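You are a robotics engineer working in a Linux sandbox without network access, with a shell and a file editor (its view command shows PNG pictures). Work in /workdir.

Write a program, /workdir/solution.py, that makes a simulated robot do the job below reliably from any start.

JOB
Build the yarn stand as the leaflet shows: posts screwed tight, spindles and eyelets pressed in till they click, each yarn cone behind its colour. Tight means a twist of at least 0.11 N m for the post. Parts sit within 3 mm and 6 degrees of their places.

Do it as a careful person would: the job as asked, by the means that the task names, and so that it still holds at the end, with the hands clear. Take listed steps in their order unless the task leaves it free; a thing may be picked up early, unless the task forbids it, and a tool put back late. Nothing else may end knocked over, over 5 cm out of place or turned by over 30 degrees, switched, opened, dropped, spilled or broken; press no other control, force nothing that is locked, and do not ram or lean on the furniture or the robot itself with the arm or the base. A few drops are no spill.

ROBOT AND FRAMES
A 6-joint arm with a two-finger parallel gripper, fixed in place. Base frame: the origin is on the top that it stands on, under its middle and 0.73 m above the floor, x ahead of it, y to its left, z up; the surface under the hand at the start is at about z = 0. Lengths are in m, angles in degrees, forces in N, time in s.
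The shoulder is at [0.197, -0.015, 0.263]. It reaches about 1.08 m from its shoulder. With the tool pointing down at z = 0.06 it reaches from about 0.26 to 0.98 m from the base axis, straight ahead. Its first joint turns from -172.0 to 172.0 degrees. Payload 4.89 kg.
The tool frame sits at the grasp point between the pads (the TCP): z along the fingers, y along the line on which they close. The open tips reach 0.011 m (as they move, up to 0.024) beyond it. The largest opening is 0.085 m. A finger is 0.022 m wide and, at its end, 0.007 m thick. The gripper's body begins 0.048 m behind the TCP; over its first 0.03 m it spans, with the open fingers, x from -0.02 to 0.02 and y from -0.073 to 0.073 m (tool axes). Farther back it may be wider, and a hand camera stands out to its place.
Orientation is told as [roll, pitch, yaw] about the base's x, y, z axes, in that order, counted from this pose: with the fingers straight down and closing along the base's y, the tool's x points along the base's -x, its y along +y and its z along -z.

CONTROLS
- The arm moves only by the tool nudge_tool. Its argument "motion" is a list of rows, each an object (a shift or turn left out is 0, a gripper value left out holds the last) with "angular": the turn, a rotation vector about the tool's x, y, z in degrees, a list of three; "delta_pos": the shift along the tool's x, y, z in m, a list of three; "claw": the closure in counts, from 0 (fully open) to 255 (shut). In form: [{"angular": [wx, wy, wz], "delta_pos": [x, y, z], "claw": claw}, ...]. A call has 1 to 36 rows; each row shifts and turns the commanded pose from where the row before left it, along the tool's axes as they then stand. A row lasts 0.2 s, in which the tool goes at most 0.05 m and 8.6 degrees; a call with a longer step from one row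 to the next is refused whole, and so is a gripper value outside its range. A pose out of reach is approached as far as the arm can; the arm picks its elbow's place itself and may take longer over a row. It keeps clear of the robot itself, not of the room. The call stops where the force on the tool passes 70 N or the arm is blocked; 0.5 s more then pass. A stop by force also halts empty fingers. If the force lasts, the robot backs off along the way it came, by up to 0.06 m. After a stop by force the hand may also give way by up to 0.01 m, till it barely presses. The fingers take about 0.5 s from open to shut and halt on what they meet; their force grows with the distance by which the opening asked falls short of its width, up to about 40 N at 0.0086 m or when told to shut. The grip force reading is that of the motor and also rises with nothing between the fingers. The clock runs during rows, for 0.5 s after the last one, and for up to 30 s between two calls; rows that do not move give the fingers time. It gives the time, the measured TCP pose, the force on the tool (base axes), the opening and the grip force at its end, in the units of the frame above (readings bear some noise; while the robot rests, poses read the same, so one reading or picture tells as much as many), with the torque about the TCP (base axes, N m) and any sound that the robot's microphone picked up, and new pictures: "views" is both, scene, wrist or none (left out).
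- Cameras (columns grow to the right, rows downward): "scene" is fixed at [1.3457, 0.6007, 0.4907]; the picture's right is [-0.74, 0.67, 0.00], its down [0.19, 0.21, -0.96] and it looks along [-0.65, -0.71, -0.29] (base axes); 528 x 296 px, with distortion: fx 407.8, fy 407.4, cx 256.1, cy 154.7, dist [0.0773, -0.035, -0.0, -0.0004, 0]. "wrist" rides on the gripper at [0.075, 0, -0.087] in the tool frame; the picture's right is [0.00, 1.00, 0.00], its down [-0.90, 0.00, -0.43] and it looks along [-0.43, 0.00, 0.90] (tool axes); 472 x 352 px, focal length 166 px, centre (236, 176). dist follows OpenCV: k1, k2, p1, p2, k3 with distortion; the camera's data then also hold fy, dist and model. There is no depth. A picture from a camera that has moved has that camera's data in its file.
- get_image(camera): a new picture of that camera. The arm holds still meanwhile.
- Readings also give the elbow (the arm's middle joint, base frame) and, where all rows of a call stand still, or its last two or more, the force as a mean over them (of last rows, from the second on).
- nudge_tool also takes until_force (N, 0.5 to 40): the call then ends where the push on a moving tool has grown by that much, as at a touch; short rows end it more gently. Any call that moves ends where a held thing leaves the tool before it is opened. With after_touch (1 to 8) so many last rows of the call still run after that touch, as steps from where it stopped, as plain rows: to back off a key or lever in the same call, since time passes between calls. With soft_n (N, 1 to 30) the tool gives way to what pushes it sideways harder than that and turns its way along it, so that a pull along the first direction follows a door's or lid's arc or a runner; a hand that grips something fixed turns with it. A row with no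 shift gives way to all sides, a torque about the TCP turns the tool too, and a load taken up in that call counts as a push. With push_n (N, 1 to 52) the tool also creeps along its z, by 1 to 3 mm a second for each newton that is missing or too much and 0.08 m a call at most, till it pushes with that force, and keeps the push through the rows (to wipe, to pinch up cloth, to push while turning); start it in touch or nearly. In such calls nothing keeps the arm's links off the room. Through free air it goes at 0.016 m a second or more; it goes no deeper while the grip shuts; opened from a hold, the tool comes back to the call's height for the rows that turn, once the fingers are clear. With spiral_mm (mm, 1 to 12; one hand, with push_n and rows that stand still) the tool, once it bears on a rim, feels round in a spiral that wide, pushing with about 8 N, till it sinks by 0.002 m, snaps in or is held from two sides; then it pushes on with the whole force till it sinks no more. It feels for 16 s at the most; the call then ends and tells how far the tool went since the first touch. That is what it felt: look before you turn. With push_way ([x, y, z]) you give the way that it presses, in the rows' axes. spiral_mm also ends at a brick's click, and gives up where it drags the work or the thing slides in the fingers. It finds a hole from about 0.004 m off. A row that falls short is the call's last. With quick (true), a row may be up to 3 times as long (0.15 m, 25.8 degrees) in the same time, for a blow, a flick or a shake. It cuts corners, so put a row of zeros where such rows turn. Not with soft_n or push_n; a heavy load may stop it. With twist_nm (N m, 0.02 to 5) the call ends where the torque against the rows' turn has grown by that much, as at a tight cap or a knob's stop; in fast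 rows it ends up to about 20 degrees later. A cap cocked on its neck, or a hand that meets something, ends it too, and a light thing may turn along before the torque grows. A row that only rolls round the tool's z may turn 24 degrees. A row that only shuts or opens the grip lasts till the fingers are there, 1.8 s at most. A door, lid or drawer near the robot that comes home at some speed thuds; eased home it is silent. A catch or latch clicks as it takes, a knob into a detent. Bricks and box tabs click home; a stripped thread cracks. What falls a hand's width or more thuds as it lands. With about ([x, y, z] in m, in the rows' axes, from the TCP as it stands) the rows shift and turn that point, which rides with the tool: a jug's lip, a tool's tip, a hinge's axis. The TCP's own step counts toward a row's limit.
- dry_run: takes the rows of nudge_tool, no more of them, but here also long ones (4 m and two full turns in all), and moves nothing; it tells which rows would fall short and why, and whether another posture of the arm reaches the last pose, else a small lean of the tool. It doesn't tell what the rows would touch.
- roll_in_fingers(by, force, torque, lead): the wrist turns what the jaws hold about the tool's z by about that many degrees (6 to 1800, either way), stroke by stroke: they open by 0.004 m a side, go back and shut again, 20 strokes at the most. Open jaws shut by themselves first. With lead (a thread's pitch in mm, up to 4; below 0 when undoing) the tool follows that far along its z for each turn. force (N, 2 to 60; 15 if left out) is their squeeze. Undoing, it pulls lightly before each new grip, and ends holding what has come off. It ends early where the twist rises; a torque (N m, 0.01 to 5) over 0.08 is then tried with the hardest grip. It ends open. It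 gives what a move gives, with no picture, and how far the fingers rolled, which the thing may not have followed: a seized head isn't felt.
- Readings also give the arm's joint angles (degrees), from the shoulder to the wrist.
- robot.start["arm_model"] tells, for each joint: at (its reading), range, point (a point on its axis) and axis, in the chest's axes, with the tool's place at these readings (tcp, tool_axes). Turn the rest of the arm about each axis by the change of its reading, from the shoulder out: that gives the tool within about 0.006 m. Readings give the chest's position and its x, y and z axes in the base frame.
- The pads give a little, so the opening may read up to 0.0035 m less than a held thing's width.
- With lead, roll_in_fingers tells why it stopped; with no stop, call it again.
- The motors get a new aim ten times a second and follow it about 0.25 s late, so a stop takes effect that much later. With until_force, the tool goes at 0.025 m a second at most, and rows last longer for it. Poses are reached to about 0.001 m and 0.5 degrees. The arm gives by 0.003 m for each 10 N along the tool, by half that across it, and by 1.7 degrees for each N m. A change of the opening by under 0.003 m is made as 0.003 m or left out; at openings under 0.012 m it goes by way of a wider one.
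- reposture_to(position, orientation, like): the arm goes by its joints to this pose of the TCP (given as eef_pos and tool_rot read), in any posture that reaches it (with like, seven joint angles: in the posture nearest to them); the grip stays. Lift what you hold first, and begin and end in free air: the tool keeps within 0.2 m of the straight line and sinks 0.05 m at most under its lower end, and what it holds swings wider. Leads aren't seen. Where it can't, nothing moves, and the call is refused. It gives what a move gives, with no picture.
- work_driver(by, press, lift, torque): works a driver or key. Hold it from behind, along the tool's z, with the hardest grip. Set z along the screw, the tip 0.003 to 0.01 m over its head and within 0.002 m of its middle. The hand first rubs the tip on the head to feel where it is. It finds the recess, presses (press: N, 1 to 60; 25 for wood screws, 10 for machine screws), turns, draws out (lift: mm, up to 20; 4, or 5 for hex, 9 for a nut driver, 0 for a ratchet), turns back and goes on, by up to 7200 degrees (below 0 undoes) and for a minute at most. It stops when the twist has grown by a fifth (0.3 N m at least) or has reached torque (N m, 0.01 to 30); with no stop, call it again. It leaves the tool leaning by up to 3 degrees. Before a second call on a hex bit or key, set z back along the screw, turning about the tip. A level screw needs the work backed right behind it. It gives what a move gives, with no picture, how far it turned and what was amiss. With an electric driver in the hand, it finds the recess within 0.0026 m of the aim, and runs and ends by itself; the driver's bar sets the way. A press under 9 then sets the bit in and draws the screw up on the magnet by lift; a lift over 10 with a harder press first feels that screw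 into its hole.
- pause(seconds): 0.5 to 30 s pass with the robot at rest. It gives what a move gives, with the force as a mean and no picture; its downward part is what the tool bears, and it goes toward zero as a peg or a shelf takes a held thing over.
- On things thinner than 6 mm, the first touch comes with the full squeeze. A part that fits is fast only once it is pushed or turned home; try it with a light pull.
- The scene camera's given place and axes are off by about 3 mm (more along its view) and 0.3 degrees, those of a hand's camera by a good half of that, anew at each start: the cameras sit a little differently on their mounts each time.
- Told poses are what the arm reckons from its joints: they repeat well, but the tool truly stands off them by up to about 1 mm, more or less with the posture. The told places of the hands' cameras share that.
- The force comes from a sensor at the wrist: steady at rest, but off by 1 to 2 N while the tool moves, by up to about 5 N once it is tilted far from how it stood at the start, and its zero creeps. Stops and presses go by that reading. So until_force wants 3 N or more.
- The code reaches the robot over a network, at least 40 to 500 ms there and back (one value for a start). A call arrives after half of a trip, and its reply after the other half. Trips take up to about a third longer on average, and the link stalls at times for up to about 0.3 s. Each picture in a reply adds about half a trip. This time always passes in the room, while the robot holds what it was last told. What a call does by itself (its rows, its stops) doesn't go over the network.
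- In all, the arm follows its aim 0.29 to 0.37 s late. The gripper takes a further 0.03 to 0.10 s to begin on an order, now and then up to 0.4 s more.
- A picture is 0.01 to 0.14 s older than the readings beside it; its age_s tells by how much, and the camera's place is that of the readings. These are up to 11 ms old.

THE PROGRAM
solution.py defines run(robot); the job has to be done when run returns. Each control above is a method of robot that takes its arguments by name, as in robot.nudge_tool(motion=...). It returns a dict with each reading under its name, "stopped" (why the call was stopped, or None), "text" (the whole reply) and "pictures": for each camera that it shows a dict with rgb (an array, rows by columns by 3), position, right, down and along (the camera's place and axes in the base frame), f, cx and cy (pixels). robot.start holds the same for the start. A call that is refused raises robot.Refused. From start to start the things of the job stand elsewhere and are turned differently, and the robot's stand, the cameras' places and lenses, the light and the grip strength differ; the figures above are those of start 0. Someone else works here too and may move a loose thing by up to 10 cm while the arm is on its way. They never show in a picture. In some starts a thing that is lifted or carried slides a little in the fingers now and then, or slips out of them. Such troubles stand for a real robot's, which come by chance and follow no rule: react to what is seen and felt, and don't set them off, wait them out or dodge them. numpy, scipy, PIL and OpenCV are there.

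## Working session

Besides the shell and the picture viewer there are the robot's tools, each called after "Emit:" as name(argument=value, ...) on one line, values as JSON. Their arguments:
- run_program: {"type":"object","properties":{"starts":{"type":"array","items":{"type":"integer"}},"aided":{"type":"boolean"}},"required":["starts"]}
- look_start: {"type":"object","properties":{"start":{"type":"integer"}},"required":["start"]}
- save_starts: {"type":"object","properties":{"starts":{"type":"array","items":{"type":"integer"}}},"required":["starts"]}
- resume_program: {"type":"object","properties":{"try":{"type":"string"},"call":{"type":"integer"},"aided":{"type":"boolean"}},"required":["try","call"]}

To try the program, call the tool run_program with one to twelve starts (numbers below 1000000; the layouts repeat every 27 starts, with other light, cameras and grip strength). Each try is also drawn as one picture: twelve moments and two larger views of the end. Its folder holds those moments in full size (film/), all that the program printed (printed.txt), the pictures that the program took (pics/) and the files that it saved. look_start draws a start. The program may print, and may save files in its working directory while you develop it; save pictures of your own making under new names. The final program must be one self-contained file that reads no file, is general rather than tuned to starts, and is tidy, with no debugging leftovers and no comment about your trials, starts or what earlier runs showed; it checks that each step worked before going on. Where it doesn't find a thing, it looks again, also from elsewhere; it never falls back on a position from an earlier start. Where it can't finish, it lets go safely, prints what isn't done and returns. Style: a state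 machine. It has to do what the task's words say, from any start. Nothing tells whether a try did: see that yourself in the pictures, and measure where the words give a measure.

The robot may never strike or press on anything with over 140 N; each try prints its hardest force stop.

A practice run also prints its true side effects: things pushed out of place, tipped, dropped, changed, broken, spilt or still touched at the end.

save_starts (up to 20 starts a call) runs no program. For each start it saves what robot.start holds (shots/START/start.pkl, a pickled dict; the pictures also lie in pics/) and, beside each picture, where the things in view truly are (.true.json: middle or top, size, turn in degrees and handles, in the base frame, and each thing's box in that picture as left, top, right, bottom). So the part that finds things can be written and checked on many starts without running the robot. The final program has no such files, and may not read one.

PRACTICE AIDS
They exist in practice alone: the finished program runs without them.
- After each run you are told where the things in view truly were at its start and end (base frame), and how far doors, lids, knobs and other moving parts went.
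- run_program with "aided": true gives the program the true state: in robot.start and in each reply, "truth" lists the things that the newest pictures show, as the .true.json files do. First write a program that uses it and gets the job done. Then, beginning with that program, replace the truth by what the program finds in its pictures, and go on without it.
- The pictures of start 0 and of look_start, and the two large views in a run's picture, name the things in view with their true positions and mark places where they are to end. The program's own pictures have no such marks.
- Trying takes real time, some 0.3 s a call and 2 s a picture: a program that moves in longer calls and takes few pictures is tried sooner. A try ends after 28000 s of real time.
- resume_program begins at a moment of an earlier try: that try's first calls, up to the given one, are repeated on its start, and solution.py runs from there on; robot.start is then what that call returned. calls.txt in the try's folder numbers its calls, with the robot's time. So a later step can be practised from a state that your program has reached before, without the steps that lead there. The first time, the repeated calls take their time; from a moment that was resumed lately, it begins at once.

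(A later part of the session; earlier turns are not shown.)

```bash
cd /workdir && ls dev dev/src && wc -l dev/src/*.py && ls runs | tail -20
```

```text
dev:
base.py
build.py
cal0.npy
cal0.py
cals.pkl
dropdata.py
e1.py
e10.py
e2.py
e3.py
e4.py
e5.py
e6.py
e7.py
e8.py
e9.py
exdata.py
geo.py
kitframe.py
lg.sh
lib.py
m0.png
m1.png
m2.png
mont.py
pole.py
room.py
room2.py
show.py
spgt.pkl
src
src_015
src_016
src_017
src_018
sub.py
t_bar.py
t_base.py
t_cal.py
t_close.py
t_col.py
t_cov.py
t_dropview.py
t_err.py
t_eye.py
t_face.py
t_face2.py
t_face3.py
t_face4.py
t_find.py
t_first.py
t_flip.py
t_fplan.py
t_ins.py
t_mask.py
t_mat.py
t_misc.py
t_plan.py
t_refit.py
t_shape.py
t_shove.py
t_sp.py
t_sp2.py
t_sp3.py
t_ver.py
t_ver2.py
t_wide.py
truths.txt
v.png
v2.png
view.py

dev/src:
a_geometry.py
b_shapes.py
c_vision.py
d_search.py
d_strays.py
e_arm.py
f_plan.py
g_bench.py
h_job.py
z_debug.py
   131 dev/src/a_geometry.py
   188 dev/src/b_shapes.py
   279 dev/src/c_vision.py
   186 dev/src/d_search.py
   177 dev/src/d_strays.py
   171 dev/src/e_arm.py
   450 dev/src/f_plan.py
   335 dev/src/g_bench.py
   669 dev/src/h_job.py
    56 dev/src/z_debug.py
  2642 total
017_start15
017_start17
017_start19
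017_start2
017_start21
017_start23
017_start6
017_start8
018_start0
018_start11
018_start13
018_start16
018_start18
018_start22
018_start24
018_start26
018_start3
018_start5
018_start7
018_start9
```

```bash
cd /workdir && cat dev/src/f_plan.py
```

```text
# ---------------------------------------------------------------- keeping clear

TRAVEL_FLOOR = 0.125        # nothing that travels hangs lower, so it clears all but the posts
ROOMY = 0.04                # more room than this is no better
FREE = 0.032                # room enough to travel at speed
CLOSEST = 0.003             # less room than this is too little

# The robot's own plate, mast and column.
ROBOT = [(Box(low, high), Pose()) for low, high in (
    ((-0.14, -0.21, 0.06), (0.148, 0.135, 0.10)), ((-0.12, -0.20, 0.1), (-0.06, -0.14, 1.3)),
    ((-0.005, -0.065, 0.1), (0.125, 0.065, 0.33)))]
# The rest is told in the kit's frame: on the table, under the middle of the base as it is laid out.
WALL, WINDOW = Box((-2, -1, -1), (2, -0.348, 2)), Box((-2, -1, 0.21), (2, -0.308, 2))
LEAFLET, LEAFLET_PLACE = Box((-0.218, -0.15, 0), (0.208, 0, 0.305)), Pose((0, -0.160, 0), turn(X, 29.5))
TABLE, MAT = Box((-2, -2, -1), (2, 2, 0)), Box((-0.37, -0.152, -1), (0.37, 0.166, MAT_TOP))
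TABLE_FRONT = 0.41
RACKS = [Box((u - 0.013, 0.022, -1), (u + 0.013, 0.121, RACK_TOP)) for u in (-0.245, -0.305)] + [
    Box((0.067, -0.121, -1), (0.163, -0.095, RACK_TOP)), Box((0.209, 0.102, -1), (0.362, 0.132, 0.019))]


@dataclass
class Obstacles:
    points: np.ndarray      # all over the parts
    room: list              # shapes and poses of the wall, the window and the leaflet
    ground: list            # shapes and poses of what parts rest on
    barred: list            # tool poses at which the arm has met something


class Load:
    """What moves with the tool: the hand at some opening, and a part at its place in the hand."""

    def __init__(self, opening, shape=None, grip=None):
        fingers = finger_boxes(opening)
        self.lows, self.highs = np.array(fingers + BODY_BOXES).transpose(1, 0, 2)
        self.tips = np.concatenate([lattice(*box) for box in fingers[:4]])
        self.bulk = np.concatenate([lattice(*box, 0.025) for box in fingers[4:] + BODY_BOXES])
        self.shape, self.grip = shape, grip
        self.front = self.tips if shape is None else np.concatenate([self.tips, grip(shape.skin)])

    def lowest(self, tool):
        return min(tool(self.front)[:, 2].min(), tool(self.bulk)[:, 2].min())

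    def clearance(self, tool, obstacles):
        """The least room round the arm, the hand and the part; the fingertips may be at the ground."""
        balls, radii = link_balls(tool)
        bulk = np.concatenate([balls[:28], tool(self.bulk)])
        sizes = np.r_[radii[:28], np.zeros(len(self.bulk))]
        local = tool.local(obstacles.points)
        near = local[(np.abs(local[:, 0] - 0.02) < 0.12) & (np.abs(local[:, 1]) < 0.115) & (local[:, 2] < 0.065)]
        gaps = [ROOMY,
                box_distance(near[:, None], self.lows, self.highs).min(initial=ROOMY),
                (cdist(obstacles.points, balls[:18]) - radii[:18]).min(initial=ROOMY),
                (nearest(bulk, ROBOT + obstacles.room + obstacles.ground[:2]) - sizes).min(),
                nearest(tool(self.front), ROBOT + obstacles.room).min(),
                (nearest(balls[28:], obstacles.room + obstacles.ground[:1]) - radii[28:]).min()]
        if self.shape is not None:
            part = tool @ self.grip
            gaps += [self.shape.distance(part.local(obstacles.points)).min(initial=ROOMY),
                     (self.shape.distance(part.local(balls[6:])) - radii[6:]).min()]
        return min(gaps + [distance_between(pose, tool) - 0.015 for pose in obstacles.barred])


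SIDESTEPS = [(i, j, k) for i in (-1, 0, 1) for j in (-1, 0, 1) for k in (0, 1) if i or j or k]


def way_out(tool, load, obstacles, step=0.02):
    """The shortest and roomiest steps from a pose to a place where the load may travel freely."""
    @lru_cache(maxsize=None)
    def room_at(node):
        pose = tool.shifted(step * np.array(node))
        return load.clearance(pose, obstacles) if overreach(pose) <= overreach(tool) else -1

    least, lowest = min(room_at((0, 0, 0)) - 0.002, 0.012), load.lowest(tool)
    queue, done = [(0, 0, [(0, 0, 0)])], set()
    while queue and len(done) < 400:
        _, cost, way = heapq.heappop(queue)
        here = way[-1]
        if room_at(here) > FREE and lowest + step * here[2] > TRAVEL_FLOOR:
            return [tool.shifted(step * np.array(node)) for node in way]
        if here in done:
            continue
        done.add(here)
        for sidestep in SIDESTEPS:
            node = tuple(a + b for a, b in zip(here, sidestep))
            if node not in done and room_at(node) > least:
                lack = max(FREE - room_at(node), 0)
                further = cost + step * np.linalg.norm(sidestep) + 20 * lack ** 2 + 0.3 * lack
                left = max(TRAVEL_FLOOR - lowest - step * node[2], 0) + lack
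                heapq.heappush(queue, (further + 1.5 * left, further, way + [node]))
    return [tool]


def way_across(a, b, load, obstacles):
    """Waypoints from one free pose to another, over or round whatever is in between."""
    def tightest(waypoints):
        poses = [pose for p, q in zip(waypoints, waypoints[1:]) for pose in between(p, q, 0.015, 6)]
        return min(((load.clearance(pose, obstacles), pose) for pose in poses), key=lambda t: t[0])

    options = []
    for height in (0, 0.17, 0.215, 0.26, 0.31):
        left, right = (within_reach(p.shifted(max(height - load.lowest(p), 0) * Z)) for p in (a, b))
        way = [a, left, right, b]
        room, pose = tightest(way)
        if room < FREE - 0.005 and height > 0.2:
            way.insert(2, way_out(pose, load, obstacles)[-1])
            room = tightest(way)[0]
        options.append((room, way))
        if room > FREE - 0.005:
            break
    return max(options, key=lambda option: option[0])


def plan_route(start, goal, load, obstacles):
    """Poses, one for each row, from the start to the goal; None if there is no safe way."""
    at_start, at_goal = load.clearance(start, obstacles), load.clearance(goal, obstacles)
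    if at_goal < -0.003:
        print('   goal in collision %.3f' % at_goal)  # DBG
        return None
    least = min(at_start - 0.002, at_goal - 0.002, 0.012)
    if distance_between(start, goal) < 0.045:
        direct = between(start, goal, 0.02)
        if min(load.clearance(pose, obstacles) for pose in direct) > least:
            return direct
    out, into = way_out(start, load, obstacles), way_out(goal, load, obstacles)[::-1]
    room, waypoints = way_across(out[-1], into[0], load, obstacles)
    route = straightened(out)[1:]
    for a, b in zip(waypoints, waypoints[1:]):
        if distance_between(a, b) > 0.001:
            route += route[-1:] + between(a, b)
    print('   route %d+%d rows of %d, room %.3f ends %.3f' % (len(out), len(into), len(route), room, least))  # DBG
    return route + straightened(into) if room > least else None


def straightened(steps):
    """The same way in fewer rows: two like steps become one, though not near its ends."""
    kept, skipped = steps[:1], True
    for before, here, after in zip(steps, steps[1:], steps[2:-1]):
        skipped = not skipped and np.allclose(before.p + after.p, 2 * here.p) and \
            np.linalg.norm(after.p - before.p) < 0.045
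        kept += [] if skipped else [here]
    return kept + steps[max(len(steps) - 2, 1):]


# ---------------------------------------------------------------- how each part is handled

@dataclass(frozen=True)
class Handling:
    tips: float         # height of the fingertips in the part's own frame when it is taken standing
    width: float        # the opening when it is held so
    squeeze: float      # how much less than its width is asked for
    seat: float         # height of its origin over the base's top when it is built in
    entry: float        # height over the seat at which it would land on the rim
    inside: float       # height over the seat below which it has surely entered
    pinches: tuple      # heights in its own frame at which it may be taken when it has fallen
    lying: float        # the angle of its axis to the upright when it lies on its side
    standing: tuple     # the angles from which it comes to stand when it is let go


HANDLING = {
    POST: Handling(0.115, 0.020, 1, -0.009, 0.009, 0.0070, (0.085, 0.11, 0.06), 90, ()),
    SPINDLE: Handling(0.048, 0.012, 1, -0.012, 0.012, 0.0085, (0.055, 0.07, 0.04), 90, ()),
    HOLDER: Handling(0.018, 0.023, 0.008, 0, 0.082, 0.070, (0.026, 0.008), 112, (0, 15, 30)),
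    CONE: Handling(0.0545, 0.0405, 0.0055, 0.0085, 0.0735, 0.060, (0.055, 0.045), 96.5, (0, 10)),
    BAR: Handling(-0.0115, 0.030, 1, 0.154, 0.018, 0.014, (), 0, ()),
    EYELET: Handling(0.0106, 0.022, 1, 0.1452, 0.0088, 0.0066, (0.016, 0.013), 90, (0, 6)),
}
BAR_HOLDS = [(along, higher) for along in (0, 0.02, -0.02, 0.05, -0.05) for higher in (0, 0.003)]
HOPELESS = -0.05            # the merit of a pose that is not worth trying
STEEPEST = 64               # the tool's greatest lean


@dataclass
class Grasp:
    part: Pose          # the part, its y along the line on which the fingers close
    tool: Pose          # in the part's frame
    width: float        # the opening when it is held
    opening: float      # on the way in
    value: float = 0.0

    @property
    def pose(self):
        return self.part @ self.tool

    @property
    def can_stand(self):
        """Tells whether the part can be brought upright in this grasp."""
        return angle(self.tool.axis, -Z) < STEEPEST

    @property
    def pinch(self):
        """The height in the part's frame about which it would swing in the fingers."""
        return self.tool((0, 0, tip_reach(self.width) - 0.008))[2]


def spins(shape):
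    """The turns about its own axis that leave a part as it was."""
    return [Pose(R=turn(Z, a)) for a in range(0, 360, 180 if shape is BAR else 10)]


def room_for(tool, load, obstacles):
    """The least room round a tool pose and along its way back."""
    room = load.clearance(tool, obstacles)
    if room > 0:
        room = min(room, *(load.clearance(tool.shifted(d), obstacles) for d in (0.02 * Z, -0.06 * tool.axis)))
    return room


def merit(tool, load, obstacles, roll):
    """How good a tool pose is, mainly as the room that it has."""
    if not (reachable(tool) and reachable(tool.shifted(0.02 * Z)) and angle(tool.axis, -Z) < STEEPEST):
        return -1.0
    room, (_, last, span) = room_for(tool, load, obstacles), posture(tool)
    return (min(room, 0.02) + 0.1 * room + 10 * min(room - CLOSEST, 0)
            - 0.2 * max(span - 0.785, 0) - 1.5e-5 * abs(last - roll))


def backed_off(tool, opening, shape, part, gap):
    """The tool drawn back along its axis till the fingertips are that far from a part."""
    points = tool.local(part(shape.skin))
    depth = points[np.abs(points[:, 0]) < 0.03 + gap, 2].min(initial=tip_reach(opening))
    return tool.shifted(-(tip_reach(opening) + gap - depth) * tool.axis)


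def standing_holds(shape):
    """Costs, tool poses in the part's frame and widths of the ways to hold a part that stands."""
    how = HANDLING[shape]
    for tilt in (0, 7, -7, 14, -14, 19, -19, 23, -23, 28, -28, 35, -35):
        R = turn(Y, tilt) @ DOWN
        for along, higher in BAR_HOLDS if shape is BAR else BAR_HOLDS[:1]:
            touch = np.array([0, 0, tip_reach(how.width)])
            tips = np.array([along, 0, how.tips + higher])
            if shape in (BAR, EYELET):
                # So low a part is taken near the lower corner of the pads.
                touch[0] = np.clip(-tilt / 2500, -0.007, 0.007)
                tips[2] += (0.011 - abs(touch[0])) * abs(R[2, 0])
            yield 0.0003 * abs(tilt) + 0.06 * abs(along) + higher, Pose(tips - R @ touch, R), how.width


def fallen_holds(shape):
    """The same for a part that has fallen. The less the tool is tilted to it, the sooner it stands."""
    pad = lattice((-0.011, 0, -0.06), (0.011, 0, 0), 0.001)
    for rank, pinch in enumerate(HANDLING[shape].pinches):
        for tilt in np.outer(np.arange(38, 160, 8), (1, -1)).ravel():
            R = turn(Y, tilt) @ DOWN
            tips = Pose(pinch * Z + 0.008 * R[:, 2], R)
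            x, _, h = tips(pad).T
            radii = shape.radius_at(h) * (h > 0) * (h < shape.height)
            widest = np.argmax(radii ** 2 - x ** 2)
            if abs(x[widest]) < 0.002 and (abs(tilt) > 80 or h.min() > 0.002):
                width = 2 * radii[widest]
                cost = 0.0001 * (abs(tilt) - 38) + 0.016 * (abs(tilt) > STEEPEST) + 0.001 * rank
                yield cost, tips @ Pose(-tip_reach(width) * Z), width


def plan_grasp(thing, obstacles, roll):
    """The best way to take a part; None if there is none."""
    holds = (fallen_holds if has_fallen(thing.pose) else standing_holds)(thing.shape)
    poses = [(0, thing.pose @ spin) for spin in spins(thing.shape)]
    if has_fallen(thing.pose) and angle(thing.pose.axis, Z) < 150:
        level = unit(np.cross(thing.pose.axis, Z))
        level = Pose(thing.pose.p, np.array([np.cross(level, thing.pose.axis), level, thing.pose.axis]).T)
        poses = [(abs(slant), level @ Pose(R=turn(Z, half + slant)))
                 for half in (0, 180) for slant in (0, 14, -14, 28, -28)]
    options = sorted(((cost + 0.009 - spare, tool, width, width + 2 * spare + 0.002)
                      for cost, tool, width in holds for spare in (0.009, 0.0045, 0.0025)), key=lambda o: o[0])
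    grasps = []
    for cost, tool, width, opening in options:
        if sum(g.value > 0.018 - cost for g in grasps) >= 2:
            break
        load, shut = Load(opening), Load(width)
        for slant, pose in poses:
            grasp = Grasp(pose, tool, width, opening)
            tips = np.concatenate([grasp.pose(load.tips), grasp.pose(shut.tips)])
            sunk = max(0.0014 - nearest(tips, obstacles.ground).min(), 0)
            grasp.tool = tool.shifted(sunk * pose.R[2])
            eye, middle = grasp.pose(CAMERA_MOUNT.p), pose(grasp.pinch * Z[None])
            deep = middle[0, 2] - tips[:, 2].min() - sunk
            seen = not any(shape.blocks(place.local(middle), place.local(eye))[0]
                           for shape, place in ROBOT + obstacles.room)
            if deep > 0.0035 and seen and (sunk < 0.002 or not slant):
                grasp.value = merit(grasp.pose, load, obstacles, roll) - cost - 0.0004 * slant
                grasps.append(grasp)
    return max((g for g in grasps if g.value > HOPELESS), key=lambda g: g.value, default=None)


def shoving_ways(thing, obstacles):
    """Level shifts along which a part could slide into the open, each with its worth, the best first."""
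    skin, kit = thing.pose(thing.shape.skin), obstacles.ground[0][1]

    def room(shift):
        return min(thing.shape.distance(thing.pose.local(obstacles.points - shift)).min(),
                   nearest(skin + shift, ROBOT + obstacles.room).min(), ROOMY)

    ways = []
    for heading, length in product(range(0, 360, 15), (0.025, 0.05)):
        shift = turn(Z, heading) @ (length * X)
        steps = np.outer([0.25, 0.5, 0.75, 1], shift)
        climb = (ground_height(skin + steps[:, None], obstacles.ground) - skin[:, 2]).max()
        if climb < 0.004 and min(map(room, steps)) > min(room(0) - 0.002, 0.003):
            end = thing.middle + shift
            ways.append((room(shift) - 0.3 * max(np.linalg.norm((end - SHOULDER)[:2]) - 0.75, 0)
                         - 0.2 * MAT.distance(kit.local(end) * [1, 1, 0]), shift))
    return sorted(ways, key=lambda way: -way[0])


def plan_shove(thing, obstacles, roll):
    """A pose of the shut fingers beside a part and a shift that pushes it into the open; or None."""
    skin, load, options = thing.pose(thing.shape.skin), Load(0), []
    with_part = replace(obstacles, points=np.concatenate([obstacles.points, skin]))
    outward = np.degrees(np.arctan2(*(thing.middle - SHOULDER)[1::-1]))
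    leans = [(0, 0), (0, 40), (0, 55)] + [(heading, 25) for heading in range(0, 360, 60)]
    axes = [turn(Z, outward + heading) @ turn(Y, -lean) @ -Z for heading, lean in leans]
    lowest = skin[:, 2].max() - 0.009 if thing.shape is BAR and has_fallen(thing.pose) else 0
    for worth, shift in shoving_ways(thing, obstacles):
        if sum(option[0] > worth for option in options) > 3:
            break
        way, heading = unit(shift), np.degrees(np.arctan2(shift[1], shift[0]))
        side = np.cross(Z, way)
        for aside in (0, 0.07, -0.07, 0.14, -0.14) if thing.shape is BAR else (0,):
            start = thing.middle + aside * side
            lane = skin[np.abs((skin - start) @ side) < 0.016]
            if not len(lane):
                continue
            start += way * (((lane - start) @ way).min() - 0.016)
            trodden = start + np.outer([0, 0.6, 1.2], shift)[:, None] + circle(0, 0.014, 8)[0]
            start[2] = max(ground_height(trodden, obstacles.ground).max() + 0.003, lane[:, 2].min(), lowest)
            overhang = lane[:, 2].max() - start[2]
            for axis, yaw in product(axes, range(0, 360, 90)) if overhang > 0.004 else ():
                # Fingers that lean back over the part start farther off.
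                run_up = 0.6 * overhang * max(axis @ way / axis[2], 0)
                stroke = shift + (0.006 + 0.6 * run_up) * way
                tips = start - run_up * way + 0.011 * np.hypot(*axis[:2]) * Z
                tool = pointing(tips - tip_reach(0) * axis, heading + yaw, axis)
                value = merit(tool, load, with_part, roll)
                if value > -0.01:
                    value = min(value, *(merit(tool.shifted(t * stroke), load, obstacles, roll) for t in (0.5, 1)))
                if value > -0.01:
                    options.append((worth + value - 0.05 * abs(aside) - 0.02 * (1 + axis[2]), tool, stroke))
    return max(options, key=lambda option: option[0])[1:] if options else None


def plan_placing(seat, shape, grip, opening, obstacles, roll):
    """The turn of a held part about its seat's axis that leaves the hand most room, or None."""
    load, entry = Load(opening), HANDLING[shape].entry

    def value(spin):
        tool = seat @ spin @ grip.inverse()
        above = tool.shifted((entry + 0.02) * Z)
        return (merit(tool, load, obstacles, roll) - (not reachable(above))
                + min(load.clearance(above, obstacles) - 0.02, 0))

    best = max(spins(shape), key=value)
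    print('   placing value %.4f' % value(best))  # DBG
    return best if value(best) > HOPELESS else None


def plan_touching(point, opening, obstacles, roll):
    """The best tool pose with the fingertips on a point."""
    load, tips = Load(opening), Pose(-tip_reach(opening) * Z)
    options = [Pose(point, turn(Z, yaw) @ DOWN) @ tips for yaw in range(0, 360, 10)]
    return max(options, key=lambda tool: merit(tool, load, obstacles, roll))


def free_spots(near, obstacles):
    """Level places in the middle of the kit's space with room round them, the best first."""
    kit = obstacles.ground[0][1]
    spots = kit(lattice((-0.36, -0.13, 0), (0.36, 0.26, 0), 0.015)[::2])
    spots[:, 2] = ground_height(spots, obstacles.ground)
    level = np.all([np.abs(ground_height(spots + side, obstacles.ground) - spots[:, 2]) < 0.001
                    for side in circle(0, 0.034, 8)[0]], axis=0) & (spots[:, 2] < MAT_TOP + 0.001)
    room = np.minimum(cdist(spots[:, :2], obstacles.points[:, :2]).min(axis=1),
                      nearest(spots + 0.08 * Z, ROBOT + obstacles.room) - 0.04)
    reach = np.linalg.norm((spots - SHOULDER)[:, :2], axis=1)
    worth = (np.minimum(room, 0.11) - 0.1 * np.linalg.norm((spots - near)[:, :2], axis=1)
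             - 0.3 * np.maximum(np.abs(reach - 0.55) - 0.12, 0))
    chosen = []
    for i in np.argsort(-worth):
        if level[i] and room[i] > 0.045 and all(np.linalg.norm(spots[i] - spot) > 0.1 for spot in chosen):
            chosen.append(spots[i])
    return chosen


def plan_setting_down(thing, grip, opening, obstacles, roll):
    """A pose on a free spot in which a held part comes to stand, or else to lie handily; or None."""
    shape, how = thing.shape, HANDLING[thing.shape]
    load, holding = Load(opening), Load(how.width)
    spots = free_spots(thing.pose.p, obstacles)[:3]
    anew = Pose(shape.middle, turn(Y, -54) @ DOWN)
    options = []
    for spot, heading, size, sign in product(spots, range(0, 360, 20), how.standing + (how.lying,), (1, -1)):
        pose = resting(shape, turn(Z, heading) @ turn(Y, sign * size), spot)
        gap = max(spot[2] + 0.0008 - holding.lowest(pose @ grip.inverse()), 0)
        pose = pose.shifted(gap * Z)
        tool = pose @ grip.inverse()
        worth = merit(tool, load, obstacles, roll) if gap < 0.009 else HOPELESS
        if size == how.lying and worth > HOPELESS:
            next_tool = pose @ Pose(R=turn(Z, 90 - 90 * sign)) @ anew
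            worth = min(worth, max(merit(next_tool @ Pose(R=turn(Z, a)), load, obstacles, roll) for a in (0, 180)))
        options.append((worth - 0.0003 * size - 0.0001 * angle(tool.axis, -Z) - 2 * gap, pose))
    worth, pose = max(options, key=lambda option: option[0], default=(HOPELESS, None))
    print('   set down worth %.4f' % worth)  # DBG
    return pose if worth > HOPELESS else None


def turning_over():
    """Tool poses, in the frame of the lying bar, that turn it over on the spot, holding it by one end.

    The first lot raise it till it hangs. The second lay it down on its other face: with its foot on the
    table it then pivots between the fingers. The foot always trails the hand, so it never digs in.
    """
    end, overshoot, length = 0.163, 0.12, 0.348
    pivot = Pose((0.005, 0, 0.006 - tip_reach(HANDLING[BAR].width)))

    def tool(along, height, tilt):
        return Pose((along, 0, height - BAR.height), turn(Y, tilt) @ DOWN) @ pivot

    raising = [tool(end + overshoot * np.sin(a) ** 2, length * np.sin(a) + 0.01 * np.cos(a) + 0.002 * (a > 0),
                    40 - np.degrees(a)) for a in np.radians(np.arange(0, 91, 5))]
    laying = [tool(end + overshoot - (2 * end + overshoot) * np.sin(a), length * np.cos(a),
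                   min(np.degrees(a) - 50, 0)) for a in np.radians(np.arange(4, 85, 4))]
    return raising, laying


RAISING, LAYING = turning_over()


def plan_laying_out(grip, opening, obstacles, roll):
    """Where on the bare table the held bar has room to be turned over; or None.

    Gives its pose as it is held, and the same with its x towards the end by which it is to be raised.
    """
    kit, load, options = obstacles.ground[0][1], Load(opening), []
    lane = lattice((-0.2, -0.025, 0), (0.305, 0.025, 0), 0.025)
    path = [RAISING[0].shifted(0.04 * (X + Z))] + RAISING[::3] + LAYING[2::3]
    for u, v, heading in product(np.arange(-0.3, 0.31, 0.05), np.arange(0.2, 0.36, 0.03), range(0, 360, 9)):
        pose = kit @ Pose((u, v, BAR.height), turn(Z, heading))
        if kit.local(pose(lane))[:, 1].max() > TABLE_FRONT or ground_height(pose(lane), obstacles.ground).any():
            continue
        _, rolls, spans = np.array([posture(pose @ tool) for tool in path]).T
        spare = min(LONGEST_SPAN - spans.max(), spans.min() - SHORTEST_SPAN, 0.002 * (ROLL_LIMIT - abs(rolls).max()))
        if spare > 0 and abs(np.diff(rolls)).max() < 90:
            room = min(cdist(pose(lane), obstacles.points).min(), nearest(pose(lane), ROBOT).min(),
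                       *(load.clearance(pose @ tool, obstacles) for tool in path))
            options += [(room + 0.2 * min(spare, 0.1) + merit(held @ grip.inverse(), load, obstacles, roll), held, pose)
                        for held in (pose @ spin for spin in spins(BAR)) if room > 0.01]
    worth, *poses = max(options, key=lambda option: option[0], default=(HOPELESS,))
    print('   lay out worth %.4f of %d' % (worth, len(options)))  # DBG
    return poses if worth > HOPELESS else None
```

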